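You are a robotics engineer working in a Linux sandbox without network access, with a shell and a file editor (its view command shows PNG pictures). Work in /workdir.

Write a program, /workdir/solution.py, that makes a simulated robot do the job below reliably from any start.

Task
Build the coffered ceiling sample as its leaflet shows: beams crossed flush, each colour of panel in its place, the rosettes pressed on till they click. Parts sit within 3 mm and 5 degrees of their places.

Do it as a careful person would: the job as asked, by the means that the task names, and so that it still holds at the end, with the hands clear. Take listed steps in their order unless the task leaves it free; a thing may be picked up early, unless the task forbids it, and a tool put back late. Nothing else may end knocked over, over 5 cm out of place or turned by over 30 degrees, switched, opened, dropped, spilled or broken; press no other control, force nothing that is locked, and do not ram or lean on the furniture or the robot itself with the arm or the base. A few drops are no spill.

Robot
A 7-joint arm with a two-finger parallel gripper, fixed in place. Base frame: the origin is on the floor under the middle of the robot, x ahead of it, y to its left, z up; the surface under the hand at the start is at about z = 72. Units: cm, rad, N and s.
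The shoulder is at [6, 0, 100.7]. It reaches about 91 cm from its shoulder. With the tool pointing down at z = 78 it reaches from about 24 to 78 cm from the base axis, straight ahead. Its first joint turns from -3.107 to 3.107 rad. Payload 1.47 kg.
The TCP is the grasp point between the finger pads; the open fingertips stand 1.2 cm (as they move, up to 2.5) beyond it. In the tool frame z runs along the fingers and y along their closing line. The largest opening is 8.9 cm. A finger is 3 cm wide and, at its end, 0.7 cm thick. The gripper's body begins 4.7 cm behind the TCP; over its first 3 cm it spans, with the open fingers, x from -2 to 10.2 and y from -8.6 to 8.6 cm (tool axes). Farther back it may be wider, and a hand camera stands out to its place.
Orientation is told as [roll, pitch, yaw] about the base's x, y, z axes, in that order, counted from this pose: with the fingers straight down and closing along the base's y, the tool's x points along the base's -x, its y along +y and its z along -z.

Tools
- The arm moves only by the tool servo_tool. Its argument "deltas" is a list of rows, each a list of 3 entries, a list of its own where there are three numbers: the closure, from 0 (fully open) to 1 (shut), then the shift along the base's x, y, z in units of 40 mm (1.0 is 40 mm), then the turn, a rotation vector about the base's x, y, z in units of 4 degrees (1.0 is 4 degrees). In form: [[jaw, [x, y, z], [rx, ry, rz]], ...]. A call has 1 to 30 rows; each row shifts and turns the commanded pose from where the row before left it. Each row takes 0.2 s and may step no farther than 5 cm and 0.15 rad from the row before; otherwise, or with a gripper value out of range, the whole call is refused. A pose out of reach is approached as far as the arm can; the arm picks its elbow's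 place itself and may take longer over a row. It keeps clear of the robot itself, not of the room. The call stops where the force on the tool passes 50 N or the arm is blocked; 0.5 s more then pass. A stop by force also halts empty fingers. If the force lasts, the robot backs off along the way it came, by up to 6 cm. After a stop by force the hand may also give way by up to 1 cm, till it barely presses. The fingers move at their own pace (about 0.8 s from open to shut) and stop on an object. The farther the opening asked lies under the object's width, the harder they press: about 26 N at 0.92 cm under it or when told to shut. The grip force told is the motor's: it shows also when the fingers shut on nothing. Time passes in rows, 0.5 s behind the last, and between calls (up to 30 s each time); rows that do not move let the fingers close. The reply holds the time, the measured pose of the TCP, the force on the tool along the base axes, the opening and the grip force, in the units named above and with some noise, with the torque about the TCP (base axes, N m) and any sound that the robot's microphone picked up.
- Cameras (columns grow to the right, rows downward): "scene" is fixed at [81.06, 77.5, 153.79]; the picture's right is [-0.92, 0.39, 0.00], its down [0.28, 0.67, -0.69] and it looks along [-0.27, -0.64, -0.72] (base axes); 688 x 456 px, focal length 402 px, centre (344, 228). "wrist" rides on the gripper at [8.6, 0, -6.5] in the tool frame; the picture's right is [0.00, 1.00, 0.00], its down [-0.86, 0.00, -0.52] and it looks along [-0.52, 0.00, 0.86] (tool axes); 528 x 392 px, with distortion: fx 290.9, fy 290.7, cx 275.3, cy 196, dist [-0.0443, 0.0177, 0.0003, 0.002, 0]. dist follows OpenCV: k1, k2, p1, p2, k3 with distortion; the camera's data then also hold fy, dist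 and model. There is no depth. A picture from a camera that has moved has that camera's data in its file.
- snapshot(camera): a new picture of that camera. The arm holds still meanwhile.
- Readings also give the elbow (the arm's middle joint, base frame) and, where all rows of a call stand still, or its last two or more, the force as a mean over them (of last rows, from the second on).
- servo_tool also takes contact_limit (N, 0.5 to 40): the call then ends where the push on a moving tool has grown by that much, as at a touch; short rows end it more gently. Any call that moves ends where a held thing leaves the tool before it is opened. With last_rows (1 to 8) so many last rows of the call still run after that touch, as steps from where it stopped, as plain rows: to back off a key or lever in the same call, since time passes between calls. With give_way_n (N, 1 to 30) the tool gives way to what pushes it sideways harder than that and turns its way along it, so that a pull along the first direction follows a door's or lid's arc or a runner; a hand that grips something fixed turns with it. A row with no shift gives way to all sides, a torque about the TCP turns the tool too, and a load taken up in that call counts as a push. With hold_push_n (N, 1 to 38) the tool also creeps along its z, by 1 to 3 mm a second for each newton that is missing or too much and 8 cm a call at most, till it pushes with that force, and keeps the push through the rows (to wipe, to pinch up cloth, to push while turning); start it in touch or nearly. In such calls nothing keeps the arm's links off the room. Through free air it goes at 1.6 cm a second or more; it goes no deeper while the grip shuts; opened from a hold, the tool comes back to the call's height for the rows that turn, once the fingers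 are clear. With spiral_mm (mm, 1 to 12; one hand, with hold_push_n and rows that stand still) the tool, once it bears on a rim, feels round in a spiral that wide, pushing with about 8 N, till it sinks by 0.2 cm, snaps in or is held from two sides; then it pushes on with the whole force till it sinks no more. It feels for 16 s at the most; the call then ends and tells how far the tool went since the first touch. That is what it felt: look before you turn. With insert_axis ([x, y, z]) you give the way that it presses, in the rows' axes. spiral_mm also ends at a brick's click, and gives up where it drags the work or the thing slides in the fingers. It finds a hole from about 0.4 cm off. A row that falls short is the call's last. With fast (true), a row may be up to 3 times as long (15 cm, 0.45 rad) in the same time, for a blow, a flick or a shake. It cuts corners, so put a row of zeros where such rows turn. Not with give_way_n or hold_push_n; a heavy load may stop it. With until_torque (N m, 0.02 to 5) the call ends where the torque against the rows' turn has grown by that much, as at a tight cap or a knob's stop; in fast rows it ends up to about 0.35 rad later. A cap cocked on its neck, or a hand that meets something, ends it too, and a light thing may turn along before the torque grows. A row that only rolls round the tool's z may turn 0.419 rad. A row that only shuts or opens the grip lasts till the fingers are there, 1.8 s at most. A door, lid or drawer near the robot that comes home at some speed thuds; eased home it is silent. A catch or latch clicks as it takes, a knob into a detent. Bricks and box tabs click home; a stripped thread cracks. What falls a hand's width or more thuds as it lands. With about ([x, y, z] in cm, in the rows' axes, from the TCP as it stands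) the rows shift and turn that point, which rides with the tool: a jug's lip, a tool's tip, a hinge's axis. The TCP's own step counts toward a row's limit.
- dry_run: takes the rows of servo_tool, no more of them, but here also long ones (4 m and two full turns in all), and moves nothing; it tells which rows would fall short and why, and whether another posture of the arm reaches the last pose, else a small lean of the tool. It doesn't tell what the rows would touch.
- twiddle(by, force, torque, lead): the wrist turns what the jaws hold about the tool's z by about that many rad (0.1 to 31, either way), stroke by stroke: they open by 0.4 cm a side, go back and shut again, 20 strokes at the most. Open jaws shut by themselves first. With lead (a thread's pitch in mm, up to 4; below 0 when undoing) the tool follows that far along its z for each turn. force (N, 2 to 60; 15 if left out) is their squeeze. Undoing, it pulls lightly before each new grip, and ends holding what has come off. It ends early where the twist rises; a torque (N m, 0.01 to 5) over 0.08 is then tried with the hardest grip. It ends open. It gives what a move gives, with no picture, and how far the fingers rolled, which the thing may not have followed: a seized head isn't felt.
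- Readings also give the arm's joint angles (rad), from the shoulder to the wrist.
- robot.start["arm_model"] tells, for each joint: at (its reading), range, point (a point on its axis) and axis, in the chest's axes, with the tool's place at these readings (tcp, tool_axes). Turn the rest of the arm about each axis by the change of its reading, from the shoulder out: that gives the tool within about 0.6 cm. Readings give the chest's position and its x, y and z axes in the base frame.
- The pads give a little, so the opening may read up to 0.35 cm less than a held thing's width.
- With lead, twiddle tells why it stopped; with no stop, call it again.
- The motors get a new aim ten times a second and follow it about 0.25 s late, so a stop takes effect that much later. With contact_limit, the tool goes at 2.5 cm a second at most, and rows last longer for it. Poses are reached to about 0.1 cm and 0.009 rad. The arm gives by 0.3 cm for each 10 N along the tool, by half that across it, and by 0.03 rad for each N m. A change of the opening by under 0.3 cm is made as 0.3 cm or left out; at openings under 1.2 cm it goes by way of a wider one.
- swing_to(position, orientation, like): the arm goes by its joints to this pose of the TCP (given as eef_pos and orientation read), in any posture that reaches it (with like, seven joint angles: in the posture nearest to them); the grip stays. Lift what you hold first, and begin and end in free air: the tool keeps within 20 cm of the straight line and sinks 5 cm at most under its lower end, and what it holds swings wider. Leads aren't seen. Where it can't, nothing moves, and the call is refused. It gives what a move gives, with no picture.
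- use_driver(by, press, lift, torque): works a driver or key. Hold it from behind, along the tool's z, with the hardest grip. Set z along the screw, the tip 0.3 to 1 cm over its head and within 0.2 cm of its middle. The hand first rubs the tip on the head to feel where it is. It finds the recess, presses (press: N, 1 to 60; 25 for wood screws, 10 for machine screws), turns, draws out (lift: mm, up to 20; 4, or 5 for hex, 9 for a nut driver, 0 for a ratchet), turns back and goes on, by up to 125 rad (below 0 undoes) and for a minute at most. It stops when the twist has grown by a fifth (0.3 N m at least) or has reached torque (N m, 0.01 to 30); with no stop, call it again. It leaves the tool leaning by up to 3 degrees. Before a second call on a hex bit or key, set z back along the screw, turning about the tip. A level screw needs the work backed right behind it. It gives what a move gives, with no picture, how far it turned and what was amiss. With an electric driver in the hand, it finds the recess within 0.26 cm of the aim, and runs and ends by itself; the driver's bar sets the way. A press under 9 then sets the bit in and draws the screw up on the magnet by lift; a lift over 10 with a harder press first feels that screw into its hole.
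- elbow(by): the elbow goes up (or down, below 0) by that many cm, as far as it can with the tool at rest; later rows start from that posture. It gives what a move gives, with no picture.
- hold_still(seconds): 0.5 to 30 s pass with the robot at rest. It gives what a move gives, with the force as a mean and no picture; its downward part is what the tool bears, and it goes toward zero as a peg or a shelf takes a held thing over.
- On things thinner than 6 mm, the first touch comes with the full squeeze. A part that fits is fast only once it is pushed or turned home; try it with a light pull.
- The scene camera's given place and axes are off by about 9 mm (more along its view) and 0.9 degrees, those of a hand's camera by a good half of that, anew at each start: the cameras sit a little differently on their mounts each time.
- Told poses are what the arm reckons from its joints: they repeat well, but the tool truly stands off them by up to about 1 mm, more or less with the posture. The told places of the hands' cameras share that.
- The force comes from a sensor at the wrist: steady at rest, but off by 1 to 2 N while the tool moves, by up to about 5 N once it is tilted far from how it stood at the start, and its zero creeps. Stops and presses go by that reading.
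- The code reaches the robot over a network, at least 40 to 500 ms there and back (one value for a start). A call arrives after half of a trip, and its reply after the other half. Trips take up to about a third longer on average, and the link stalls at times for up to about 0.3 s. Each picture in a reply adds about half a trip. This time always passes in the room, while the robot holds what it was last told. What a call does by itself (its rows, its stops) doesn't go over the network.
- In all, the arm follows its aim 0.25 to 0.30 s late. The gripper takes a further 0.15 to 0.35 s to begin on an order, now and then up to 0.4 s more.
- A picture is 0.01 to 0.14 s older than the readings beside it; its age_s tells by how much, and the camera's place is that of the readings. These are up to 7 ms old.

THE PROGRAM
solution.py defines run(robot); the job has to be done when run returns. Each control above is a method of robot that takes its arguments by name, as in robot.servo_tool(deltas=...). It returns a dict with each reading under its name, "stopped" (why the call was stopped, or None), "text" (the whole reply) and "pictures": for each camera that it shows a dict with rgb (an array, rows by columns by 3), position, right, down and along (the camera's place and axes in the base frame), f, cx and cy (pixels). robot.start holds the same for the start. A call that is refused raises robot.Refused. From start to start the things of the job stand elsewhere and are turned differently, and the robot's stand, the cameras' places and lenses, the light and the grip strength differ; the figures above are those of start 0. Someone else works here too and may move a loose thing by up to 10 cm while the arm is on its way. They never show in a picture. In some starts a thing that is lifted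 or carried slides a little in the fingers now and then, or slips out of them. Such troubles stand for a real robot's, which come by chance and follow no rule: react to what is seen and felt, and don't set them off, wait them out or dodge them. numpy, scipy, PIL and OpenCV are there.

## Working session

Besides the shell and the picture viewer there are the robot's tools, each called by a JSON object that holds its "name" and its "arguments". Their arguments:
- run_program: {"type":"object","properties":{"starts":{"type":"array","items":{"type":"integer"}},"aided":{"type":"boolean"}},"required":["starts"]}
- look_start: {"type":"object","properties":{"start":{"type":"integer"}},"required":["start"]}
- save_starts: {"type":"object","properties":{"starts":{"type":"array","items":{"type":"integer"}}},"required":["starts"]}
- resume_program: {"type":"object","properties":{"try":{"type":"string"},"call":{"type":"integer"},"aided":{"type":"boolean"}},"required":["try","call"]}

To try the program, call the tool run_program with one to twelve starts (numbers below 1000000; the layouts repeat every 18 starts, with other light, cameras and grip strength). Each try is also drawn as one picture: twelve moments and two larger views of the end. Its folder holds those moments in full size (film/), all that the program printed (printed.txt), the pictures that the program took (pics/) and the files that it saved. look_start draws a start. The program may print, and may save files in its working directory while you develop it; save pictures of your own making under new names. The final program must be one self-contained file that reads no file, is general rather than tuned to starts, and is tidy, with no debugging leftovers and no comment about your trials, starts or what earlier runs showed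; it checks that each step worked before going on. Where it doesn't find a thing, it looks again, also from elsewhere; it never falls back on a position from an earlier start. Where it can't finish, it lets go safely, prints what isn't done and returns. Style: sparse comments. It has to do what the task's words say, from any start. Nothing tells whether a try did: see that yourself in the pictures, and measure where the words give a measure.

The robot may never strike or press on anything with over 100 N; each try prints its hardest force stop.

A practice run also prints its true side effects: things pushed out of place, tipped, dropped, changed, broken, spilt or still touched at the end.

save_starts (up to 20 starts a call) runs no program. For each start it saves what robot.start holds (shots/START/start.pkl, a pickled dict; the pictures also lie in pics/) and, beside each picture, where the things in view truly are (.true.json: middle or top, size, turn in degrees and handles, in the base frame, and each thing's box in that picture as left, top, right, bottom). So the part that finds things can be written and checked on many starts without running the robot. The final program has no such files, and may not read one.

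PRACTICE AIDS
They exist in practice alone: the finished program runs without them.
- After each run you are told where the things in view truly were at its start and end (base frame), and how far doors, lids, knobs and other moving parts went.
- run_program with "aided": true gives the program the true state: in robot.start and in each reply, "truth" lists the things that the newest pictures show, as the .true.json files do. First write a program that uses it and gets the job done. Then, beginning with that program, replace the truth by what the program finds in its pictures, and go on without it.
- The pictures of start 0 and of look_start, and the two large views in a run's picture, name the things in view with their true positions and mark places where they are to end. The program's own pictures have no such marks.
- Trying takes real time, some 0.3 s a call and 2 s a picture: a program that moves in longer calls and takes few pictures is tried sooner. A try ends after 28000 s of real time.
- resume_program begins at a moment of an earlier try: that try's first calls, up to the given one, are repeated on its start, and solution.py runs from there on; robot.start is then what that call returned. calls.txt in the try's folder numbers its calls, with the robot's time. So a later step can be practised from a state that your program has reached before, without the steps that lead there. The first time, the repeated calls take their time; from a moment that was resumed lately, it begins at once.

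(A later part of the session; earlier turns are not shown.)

View /workdir/tmp/leaf.png

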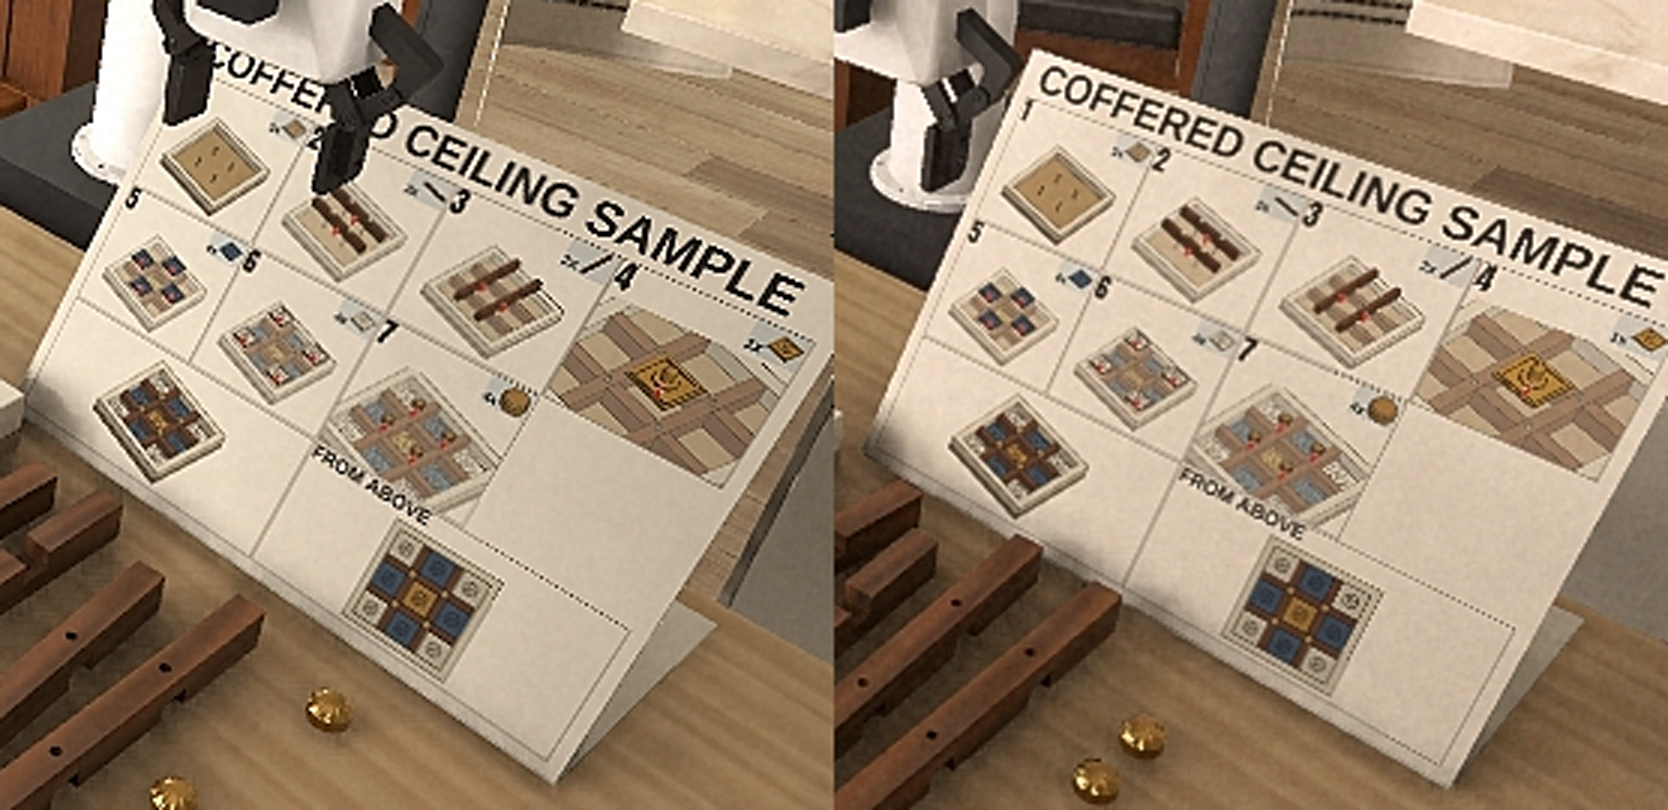

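View /workdir/tmp/wrist0.png

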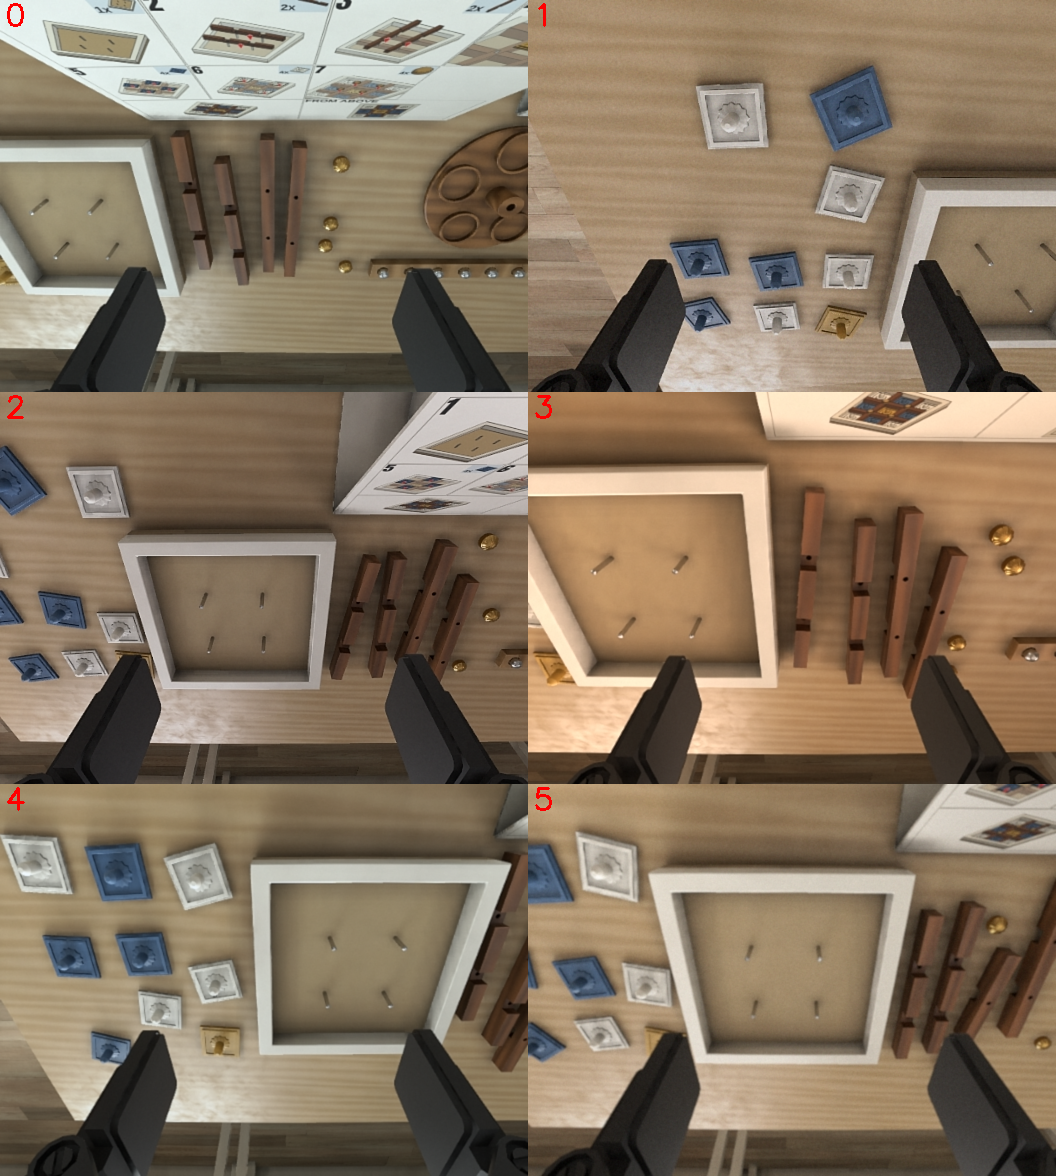

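View /workdir/tmp/wrist2.png

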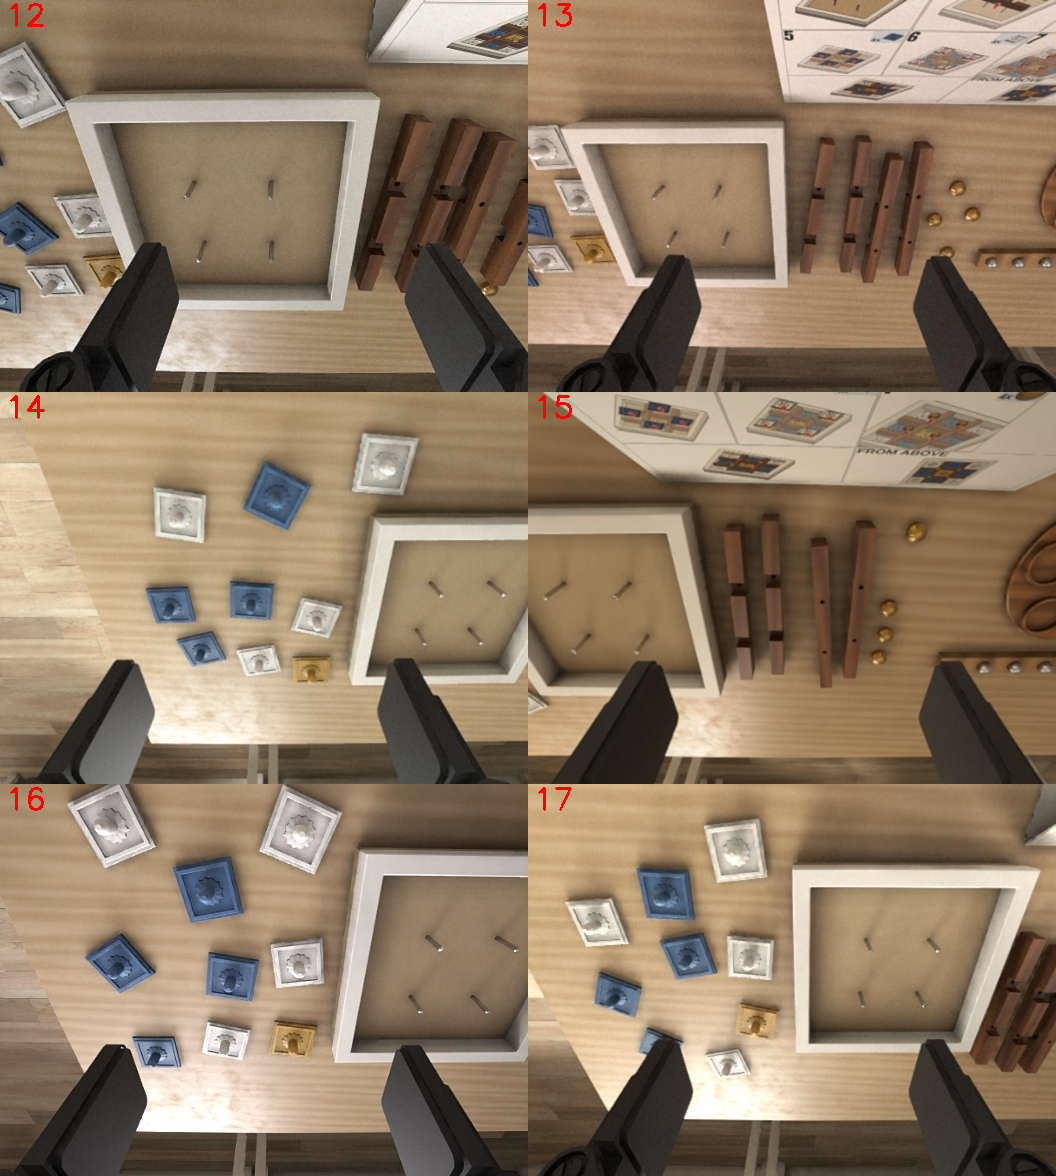

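```bash
cd /workdir; cat > tmp/geo.py <<'E'
import pickle,numpy as np
def ray(p,u,v):
    d=p['along']+p['right']*(u-p['cx'])/p['f']+p['down']*(v-p['cy'])/p['f']; return p['position'],d
def onz(p,u,v,z):
    o,d=ray(p,u,v); return o+d*(z-o[2])/d[2]
np.set_printoptions(precision=1,suppress=True)
for s,bl,br,tr,tl,fr in [(2,(416,215),(557,337),(650,236),(471,129),[(328,161),(410,224),(327,298),(247,225)]),(5,(405,232),(570,322),(646,187),(450,119),[(319,179),(406,228),(321,302),(231,241)]),(6,(405,243),(562,358),(655,224),(464,133),[(323,180),(401,233),(305,300),(231,233)]),(14,(405,245),(527,388),(632,299),(469,162),[(335,180),(399,247),(301,305),(243,221)]),(9,(412,254),(581,384),(683,225),(480,120),[(334,167),(415,227),(314,295),(237,221)])]:
    p=pickle.load(open(f'shots/{s}/start.pkl','rb'))['pictures']['scene']
    a,b=onz(p,*bl,72),onz(p,*br,72)
    e=(b-a)/np.linalg.norm(b-a)
    out=[]
    for q,base in((tl,a),(tr,b)):
        o,d=ray(p,*q); out.append(o+d*((base-o)@e)/(d@e))
    print(s,a,b,*out,'frame',*[onz(p,*q,76) for q in fr])
E
python3 tmp/geo.py
```

```text
2 [35.2 16.6 72. ] [39. 62. 72.] [20.5 17.8 94.9] [-12.   66.4  64.3] frame [ 40.9 -12.5  76. ] [41.2 18.8 76. ] [71.1 18.7 76. ] [ 71.6 -11.1  76. ]
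5 [41.2 17.8 72. ] [41.1 59.9 72. ] [27.3 17.8 98. ] [ 59.6  60.  118.7] frame [ 43.  -10.1  76. ] [43.6 19.4 76. ] [73.5 19.  76. ] [74.3 -9.3 76. ]
6 [42. 19. 72.] [41.5 61.7 72. ] [25.8 18.9 97. ] [ 30.4  61.5 101.2] frame [ 44.7 -10.4  76. ] [43.5 18.6 76. ] [73.5 20.  76. ] [75. -8. 76.]
14 [39.9 17.  72. ] [41.6 61.2 72. ] [24.2 17.6 95. ] [ 40.3  61.3 112.1] frame [ 44.5 -10.5  76. ] [43.7 18.5 76. ] [73.1 18.7 76. ] [ 73.5 -11.6  76. ]
9 [41.3 20.4 72. ] [40.8 64.4 72. ] [ 24.9  20.2 102.3] [ 51.2  64.5 119.6] frame [ 37.1 -14.6  76. ] [37.3 16.9 76. ] [68.7 17.9 76. ] [ 69.4 -12.5  76. ]
```

```bash
cd /workdir; cat > solution.py <<'E'
import numpy as np, pickle, time
from scipy.spatial.transform import Rotation as Rot
R0=np.diag([-1.,1,-1])
def Rof(r): return Rot.from_euler('xyz',r['orientation']).as_matrix()@R0
def tool(yaw,tilt=0,az=None):
    az=yaw if az is None else az
    return Rot.from_rotvec(-np.radians(tilt)*np.array([-np.sin(np.radians(az)),np.cos(np.radians(az)),0])).as_matrix()@Rot.from_euler('z',180+yaw,degrees=True).as_matrix()@R0
def run(robot):
    st={'r':robot.start}; shots=[]
    def move(p,R,jaw=0):
        r=st['r']; d=np.array(p)-r['eef_pos']; w=Rot.from_matrix(R@Rof(r).T).as_rotvec()
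        n=int(max(1,np.ceil(np.linalg.norm(d)/4),np.ceil(np.linalg.norm(w)/.14)))
        t=time.time()
        r=robot.servo_tool(deltas=[[jaw,list(d/n/4),list(np.degrees(w)/n/4)]]*n)
        st['r']=r
        print('move',p,n,r['eef_pos'],r['orientation'],r['joint angles'],r['stopped'],list(r['pictures']),r['time_s'],round(time.time()-t,2))
        return r
    def snap(c='wrist'):
        t=time.time()
        r=robot.snapshot(camera=c); shots.append(r); print('snap',round(time.time()-t,2),r.get('eef_pos')); return r
    print(robot.start.get('truth'))
    r=robot.swing_to(position=[48,0,108],orientation=[0,0,np.pi],like=[0,0,0,1.7,0,1.5,0]); st['r']=r
    print(r)
    r=snap(); print({k:v for k,v in r.items() if k not in('pictures','truth')})
    r=move([62,4,100],tool(0)); print({k:v for k,v in r.items() if k not in('pictures','truth')})
    snap()
    move([58,10,98],tool(80)); snap()
    move([58,-2,98],tool(-80)); snap()
    move([53,4,95],tool(0,30)); snap()
    move([53,4,84],tool(0,30)); snap()
    move([58,4,82],tool(0)); snap()
    move([57,30,90],tool(0,25)); snap()
    move([59.5,30.8,80],tool(0)); snap()
    move([58,37,90],tool(0,-25)); snap()
    move([58,25,100],tool(-20,-25)); snap()
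    move([55,-25,100],tool(0,25)); snap()
    move([57.8,-26.4,80],tool(0)); snap()
    move([61.8,-16.8,80],tool(0)); snap()
    snap('scene')
    pickle.dump(shots,open('shots.pkl','wb'))
E
```

```text
(no output)
```

{"name": "run_program", "arguments": {"starts": [2], "aided": true}}

```text
start 2: the program ran to its end; ended at 46 s after 29 calls; force stops 0; side effects: none; picture: runs/003_start2/film.png
truly, at the start (base frame, cm): ceiling beam middle [60.0, 25.0, 73.5], turned 173.0 degrees; ceiling beam middle [59.5, 30.8, 73.5], turned -178.0 degrees; ceiling beam middle [57.5, 36.8, 73.5], turned 177.0 degrees; ceiling beam middle [63.6, 43.0, 73.5], turned -179.0 degrees; coffer panel middle [71.4, -16.7, 73.8], turned 83.0 degrees; coffer panel middle [70.9, -26.8, 73.8], turned 95.0 degrees; coffer panel middle [72.5, -38.3, 73.8], turned 100.0 degrees; coffer panel middle [61.8, -16.8, 73.8], turned 90.0 degrees; coffer panel middle [57.8, -26.4, 73.8], turned 80.0 degrees; coffer panel middle [57.4, -38.9, 73.8], turned 96.0 degrees; coffer panel middle [37.4, -13.1, 73.8], turned 90.0 degrees; coffer panel middle [35.8, -25.6, 73.8], turned 115.0 degrees; coffer panel middle [47.1, -36.0, 73.8], turned 83.0 degrees; rosette middle [71.7, 48.7, 72.8], turned 126.0 degrees; rosette middle [73.5, 38.7, 72.8], turned 101.0 degrees; rosette middle [45.0, 44.4, 72.8], turned 66.0 degrees
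truly, at the end (base frame, cm): ceiling beam middle [60.0, 25.0, 73.5], turned 173.0 degrees; ceiling beam middle [59.5, 30.8, 73.5], turned -178.0 degrees; ceiling beam middle [57.5, 36.8, 73.5], turned 177.0 degrees; ceiling beam middle [63.6, 43.0, 73.5], turned -179.0 degrees; coffer panel middle [71.4, -16.7, 73.8], turned 83.0 degrees; coffer panel middle [70.9, -26.8, 73.8], turned 95.0 degrees; coffer panel middle [72.5, -38.3, 73.8], turned 100.0 degrees; coffer panel middle [61.8, -16.8, 73.8], turned 90.0 degrees; coffer panel middle [57.8, -26.4, 73.8], turned 80.0 degrees; coffer panel middle [57.4, -38.9, 73.8], turned 96.0 degrees; coffer panel middle [37.4, -13.1, 73.8], turned 90.0 degrees; coffer panel middle [35.8, -25.6, 73.8], turned 115.0 degrees; coffer panel middle [47.1, -36.0, 73.8], turned 83.0 degrees; rosette middle [71.7, 48.7, 72.8], turned 126.0 degrees; rosette middle [73.5, 38.7, 72.8], turned 101.0 degrees; rosette middle [45.0, 44.4, 72.8], turned 66.0 degrees
, 0.291, 0.04, 1.571, -0.012, 1.278, 0.079]\nelbow: [19.4, 0.71, 127.3]\njoints allow a turn about the tool's z of: [2.967, -3.142]\nchest position: [0.0, 0.0, 100.7]\nchest axes: [[1.0, 0.0, 0.0], [0.0, 1.0, 0.0], [0.0, 0.0, 1.0]]", 'time_s': 6.8, 'eef_pos': [61.95, 4.02, 100.13], 'orientation': [0.0, 0.0, -3.14], 'wrist_force': [0.0, 0.1, -0.1], 'ft_torque': [-0.03, -0.01, 0.0], 'gripper_width': 8.88, 'grip_force': 0.0, 'joint angles': [0.038, 0.291, 0.04, 1.571, -0.012, 1.278, 0.079], 'elbow': [19.4, 0.71, 127.3], "joints allow a turn about the tool's z of": [2.967, -3.142], 'chest position': [0.0, 0.0, 100.7], 'chest axes': [[1.0, 0.0, 0.0], [0.0, 1.0, 0.0], [0.0, 0.0, 1.0]]}
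snap 0.6 None
move [58, 10, 98] 10 [58.06, 10.08, 97.85] [-0.003, -0.002, -1.743] [-0.005, 0.201, 0.216, 1.763, -0.047, 1.185, -1.173] None [] 11.0 1.54
snap 0.6 None
move [58, -2, 98] 20 [58.07, -1.9, 98.1] [0.002, -0.002, 1.737] [0.035, 0.164, -0.079, 1.801, 0.014, 1.18, 1.358] None [] 16.4 2.23
snap 0.64 None
move [53, 4, 95] 11 [52.91, 3.98, 95.0] [0.0, 0.531, -3.14] [0.175, -0.25, -0.096, 2.574, -0.211, 0.291, 0.258] None [] 20.0 1.41
snap 0.58 None
move [53, 4, 84] 3 [53.01, 4.02, 83.99] [0.002, 0.524, -3.138] [0.108, 0.079, -0.169, 2.573, -0.925, -0.052, 0.876] None [] 22.3 0.82
snap 0.65 None
move [58, 4, 82] 4 [58.07, 3.99, 82.01] [0.0, -0.005, -3.141] [-0.14, 0.379, 0.229, 2.007, -0.12, 0.773, 0.159] None [] 24.6 0.82
snap 0.53 None
move [57, 30, 90] 7 [57.03, 29.97, 89.99] [0.0, 0.44, 3.138] [0.377, 0.279, 0.209, 2.018, -0.583, 0.546, 1.03] None [] 27.4 0.97
snap 0.61 None
move [59.5, 30.8, 80] 4 [59.52, 30.96, 80.05] [-0.002, -0.003, -3.138] [0.274, 0.716, 0.318, 1.55, -0.255, 0.922, 0.67] None [] 30.4 1.1
snap 0.56 None
move [58, 37, 90] 4 [58.1, 35.96, 88.42] [0.0, -0.367, -3.14] [0.454, 1.19, 0.342, 0.421, -0.106, 1.855, 0.62] None [] 32.9 0.96
snap 0.85 None
move [58, 25, 100] 4 [58.03, 24.94, 100.12] [-0.002, -0.436, 2.784] [0.175, 0.749, 0.3, 0.892, 0.105, 1.836, 0.799] None [] 35.3 0.79
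snap 0.6 None
move [55, -25, 100] 13 [54.98, -25.01, 99.85] [0.012, 0.435, -3.133] [-0.41, 0.0, -0.12, 2.087, 0.326, 0.698, -0.75] None [] 39.3 1.48
snap 0.61 None
move [57.8, -26.4, 80] 6 [57.78, -26.31, 79.96] [0.0, 0.002, 3.14] [-0.34, 0.574, -0.148, 1.759, 0.112, 0.813, -0.541] None [] 42.1 0.96
snap 0.52 None
move [61.8, -16.8, 80] 3 [61.79, -16.92, 79.94] [0.0, 0.004, 3.14] [-0.192, 0.579, -0.119, 1.749, 0.089, 0.815, -0.351] None [] 44.9 0.96
snap 0.59 None
snap 0.63 None
```

```bash
cd /workdir; ls runs/003_start2 runs/003_start2/pics | head -50; sed -n 2,5p runs/003_start2/printed.txt | cut -c1-900; head -5 runs/003_start2/calls.txt | cut -c1-200; cat > tmp/mont.py <<'E'
import cv2,numpy as np,sys
def mont(ims,out,cols=2,sc=1):
    ims=[cv2.imread(i) if isinstance(i,str) else i for i in ims]
    h=max(i.shape[0] for i in ims);w=max(i.shape[1] for i in ims)
    ims=[cv2.copyMakeBorder(i,0,h-i.shape[0],0,w-i.shape[1],0) for i in ims]
    while len(ims)%cols: ims.append(ims[0]*0)
    m=np.vstack([np.hstack(ims[i:i+cols]) for i in range(0,len(ims),cols)])
    cv2.imwrite(out,cv2.resize(m,None,fx=sc,fy=sc,interpolation=cv2.INTER_CUBIC if sc>=1 else cv2.INTER_AREA))
if __name__=='__main__':
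    mont(sys.argv[4:],sys.argv[1],int(sys.argv[2]),float(sys.argv[3]))
E
F=(runs/003_start2/pics/*wrist.png); echo ${#F[@]}; python3 tmp/mont.py tmp/a.png 2 1.3 ${F[@]:1:6};  python3 tmp/mont.py tmp/b.png 2 1.3 ${F[@]:7:8}
```

```text
runs/003_start2:
calls.txt
film
film.png
pics
printed.txt
shots.pkl
solution.py

runs/003_start2/pics:
000_scene.json
000_scene.png
000_wrist.json
000_wrist.png
002_wrist.json
002_wrist.png
005_wrist.json
005_wrist.png
007_wrist.json
007_wrist.png
010_wrist.json
010_wrist.png
012_wrist.json
012_wrist.png
015_wrist.json
015_wrist.png
017_wrist.json
017_wrist.png
020_wrist.json
020_wrist.png
022_wrist.json
022_wrist.png
025_wrist.json
025_wrist.png
027_wrist.json
027_wrist.png
030_wrist.json
030_wrist.png
032_wrist.json
032_wrist.png
035_wrist.json
035_wrist.png
036_scene.json
036_scene.png
{'stopped': None, 'text': 'time_s: 3.6\neef_pos: [48.0, -0.04, 107.98]\norientation: [0.002, 0.0, 3.142]\nwrist_force: [-0.1, 0.2, -0.1]\nft_torque: [-0.03, -0.02, 0.0]\ngripper_width: 8.88\ngrip_force: 0.1\njoint angles: [-0.005, -0.201, 0.003, 1.93, 0.0, 1.41, 0.0]\nelbow: [5.29, -0.01, 130.5]\nchest position: [0.0, 0.0, 100.7]\nchest axes: [[1.0, 0.0, 0.0], [0.0, 1.0, 0.0], [0.0, 0.0, 1.0]]', 'time_s': 3.6, 'eef_pos': [48.0, -0.04, 107.98], 'orientation': [0.002, 0.0, 3.142], 'wrist_force': [-0.1, 0.2, -0.1], 'ft_torque': [-0.03, -0.02, 0.0], 'gripper_width': 8.88, 'grip_force': 0.1, 'joint angles': [-0.005, -0.201, 0.003, 1.93, 0.0, 1.41, 0.0], 'elbow': [5.29, -0.01, 130.5], 'chest position': [0.0, 0.0, 100.7], 'chest axes': [[1.0, 0.0, 0.0], [0.0, 1.0, 0.0], [0.0, 0.0, 1.0]], 'truth': [{'name': 'ceiling beam', 'centre': [60.0, 25.0, 73.5], 'size': [25.4, 2.0, 3.0], 'yaw': 173.0, 'ti
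snap 0.61 None
{'stopped': None, 'text': 'taken', 'taken': ''}
move [62, 4, 100] 5 [61.95, 4.02, 100.13] [0.0, 0.0, -3.14] [0.038, 0.291, 0.04, 1.571, -0.012, 1.278, 0.079] None [] 6.8 1.27
1 3.6 s swing_to
2 3.9 s snapshot
3 6.8 s servo_tool
4 7.1 s snapshot
5 11.0 s servo_tool
15
```

View /workdir/tmp/a.png

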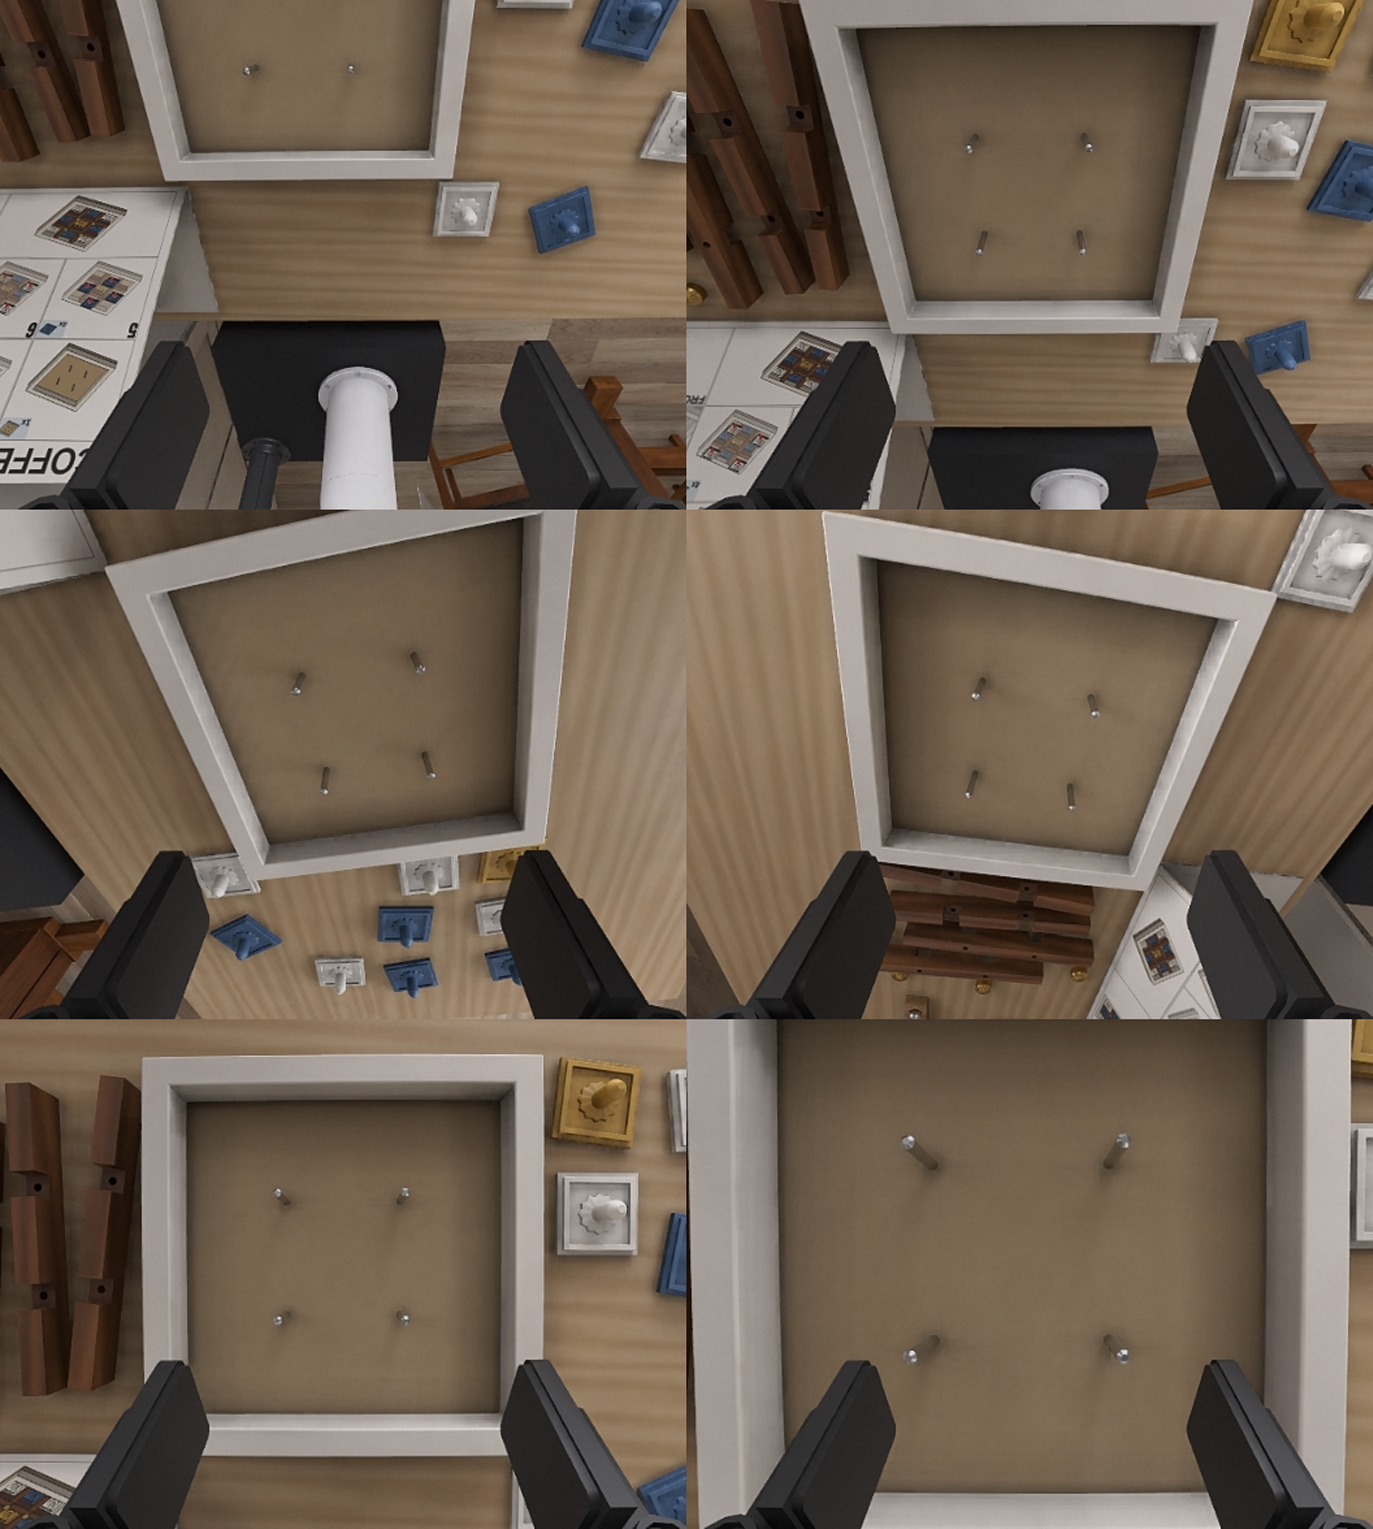

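View /workdir/tmp/b.png

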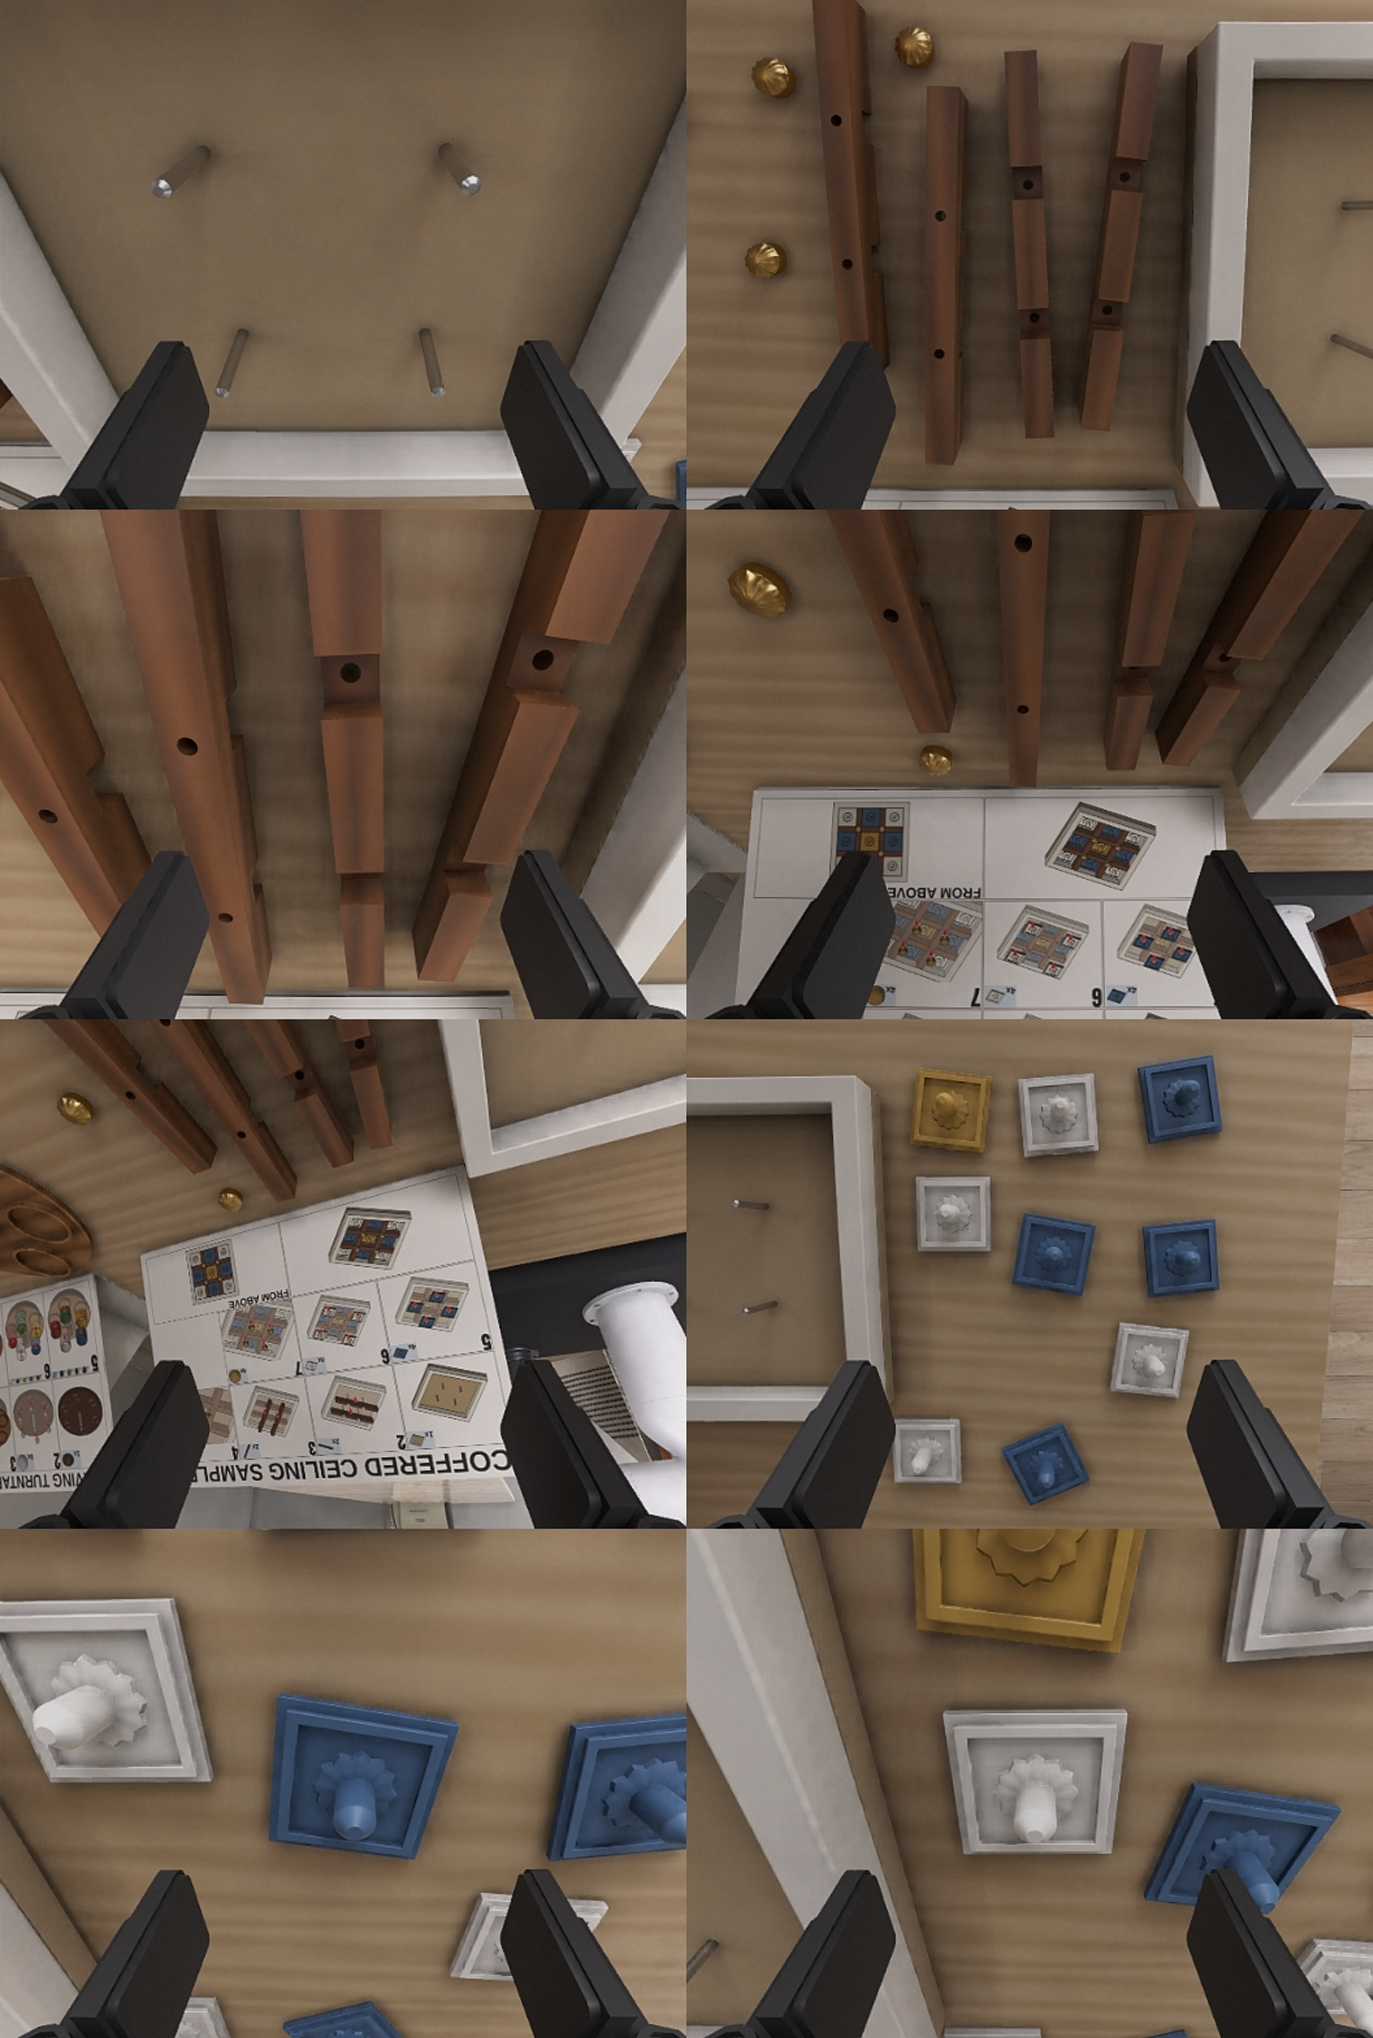

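View /workdir/runs/003_start2/film.png

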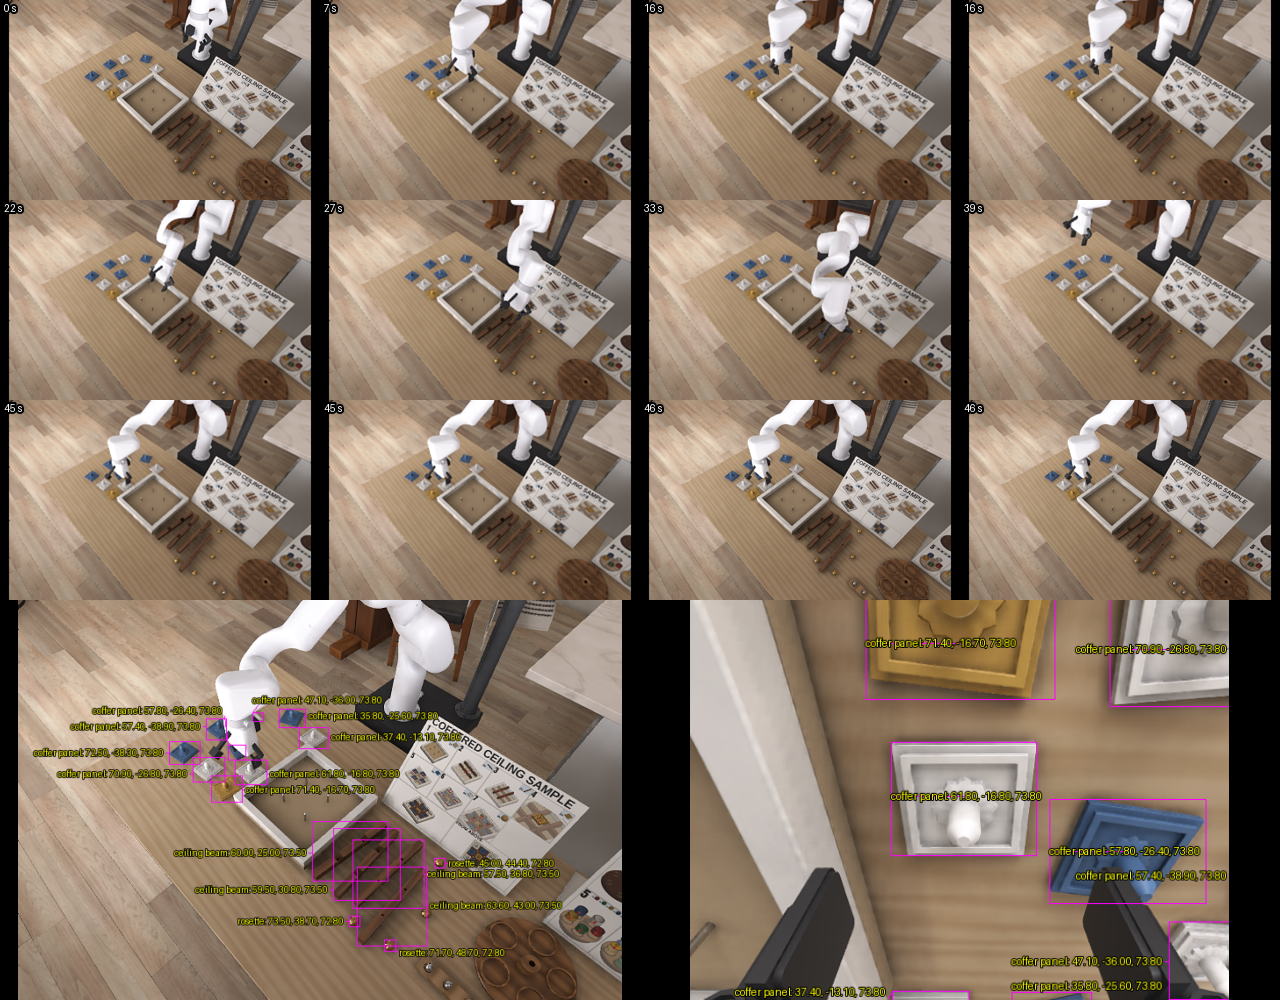

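```bash
cd /workdir; cat > tmp/z.py <<'E'
import cv2,numpy as np
from mont import mont
d='../runs/003_start2/pics/'
def c(f,x,y,w=100,h=80,g=1): 
    im=cv2.imread(d+f+'_wrist.png')[y:y+h,x:x+w].astype(float)*g
    return cv2.resize(np.clip(im,0,255).astype('u1'),(500,400),interpolation=cv2.INTER_CUBIC)
mont([c('012',90,10),c('020',370,0),c('007',60,20),c('017',90,90,g=1.5),c('022',220,90,g=1.7),c('035',180,130,175,140),c('025',10,25,g=1.4),c('022',20,150,g=2),c('032',0,50,200,160)],'a.png',3)
E
cd tmp; python3 z.py
```

```text
(no output)
```

View /workdir/tmp/a.png

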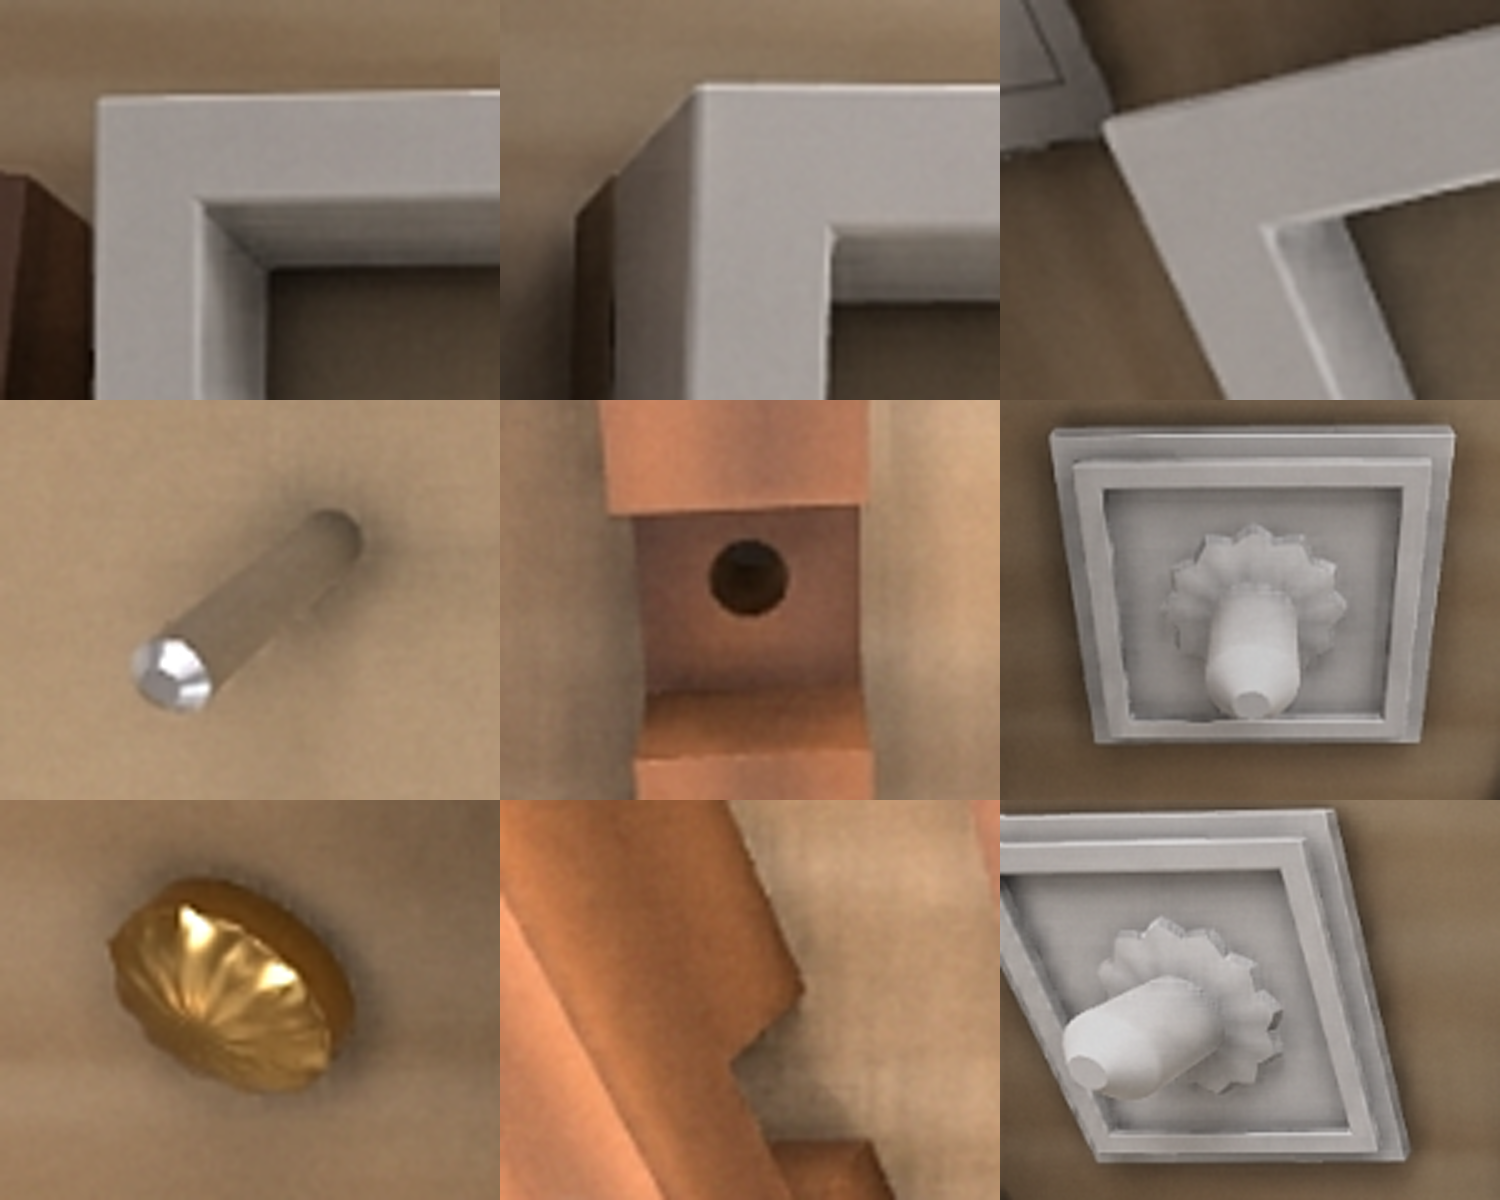

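```bash
cd /workdir; cat > tmp/head.py <<'E'
import numpy as np, pickle, time
from scipy.spatial.transform import Rotation as Rot
np.set_printoptions(precision=3,suppress=True)
R0=np.diag([-1.,1,-1])
def Rof(r): return Rot.from_euler('xyz',r['orientation']).as_matrix()@R0
def tool(yaw,tilt=0,az=None):
    az=yaw if az is None else az
    return Rot.from_rotvec(-np.radians(tilt)*np.array([-np.sin(np.radians(az)),np.cos(np.radians(az)),0])).as_matrix()@Rot.from_euler('z',180+yaw,degrees=True).as_matrix()@R0
def run(robot):
    st={'r':robot.start}; shots=[]
    def show(tag,r):
        st['r']=r
        print(tag,r['eef_pos'],r['orientation'],r['wrist_force'],r['gripper_width'],r['grip_force'],r['stopped'],r['time_s']); return r
    def move(p,R,jaw=0,step=4,**k):
        r=st['r']; d=np.array(p)-r['eef_pos']; w=Rot.from_matrix(R@Rof(r).T).as_rotvec()
        n=int(max(1,np.ceil(np.linalg.norm(d)/step),np.ceil(np.linalg.norm(w)/.14)))
        return show(f'move {p}',robot.servo_tool(deltas=[[jaw,list(d/n/4),list(np.degrees(w)/n/4)]]*n,**k))
    def rel(d,w=(0,0,0),jaw=0,n=1,**k):
        return show(f'rel {d} {w}',robot.servo_tool(deltas=[[jaw,list(np.array(d)/4/n),list(np.array(w)/4/n)]]*n,**k))
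    def snap(c='wrist'):
        r=robot.snapshot(camera=c); r['reading']=st['r']; shots.append(r); pickle.dump(shots,open('shots.pkl','wb'))
        if c=='wrist':
            p=r['pictures'][c]; R=Rof(st['r']); print('   cam',R.T@(p['position']-st['r']['eef_pos']),R.T@p['along'],R.T@p['right'],p['position'])
        return r
    st['r']=robot.swing_to(position=[48,0,108],orientation=[0,0,np.pi],like=[0,0,0,1.7,0,1.5,0])
E
cat tmp/head.py - > solution.py <<'E'
    move([58,4,86],tool(0)); snap()
    for i in range(2): show('hold',robot.hold_still(seconds=.5)); snap()
    for i in range(3): rel([0,0,0])
    for i in range(4): rel([.05,0,0])
    for i in range(4): rel([-.05,0,0])
    for i in range(3): rel([0,.05,0])
    for i in range(3): rel([0,-.05,0])
    for i in range(2): rel([0,0,0],[0,0,.2])
    for i in range(2): rel([0,0,-2],n=2); rel([0,0,2],n=2)
    rel([0,0,-2],n=8,contact_limit=4);rel([0,0,2],n=2)
    move([58,4,86],tool(90)); snap()
    move([58,4,86],tool(-90)); snap()
    move([33,0,86],tool(0)); snap()
    move([48,-24,80],tool(0),jaw=1)
    for j in (1,.8,.7,.6,.5,.3):
        move([48,-24,75.5],tool(0),jaw=j);rel([0,0,0],jaw=j)
        r=rel([0,0,-2],n=25,jaw=j,contact_limit=3)
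    print(r['text'])
    rel([0,0,10],n=3)
    r=robot.dry_run(deltas=[[0,[8,-4,0],[0,0,0]]]); print({k:v for k,v in r.items() if k!='truth'})
    r=robot.dry_run(deltas=[[0,[1,0,0],[0,0,0]]]); print({k:v for k,v in r.items() if k!='truth'})
    move([50,10,108],tool(0)); snap()
    move([50,40,110],tool(0)); snap()
    move([50,30,112],tool(0,20)); snap()
    move([42,8,108],tool(-60)); snap()
    move([54,30,92],tool(0,-30)); snap()
    move([52,42,88],tool(0,-15)); snap()
E
```

```text
(no output)
```

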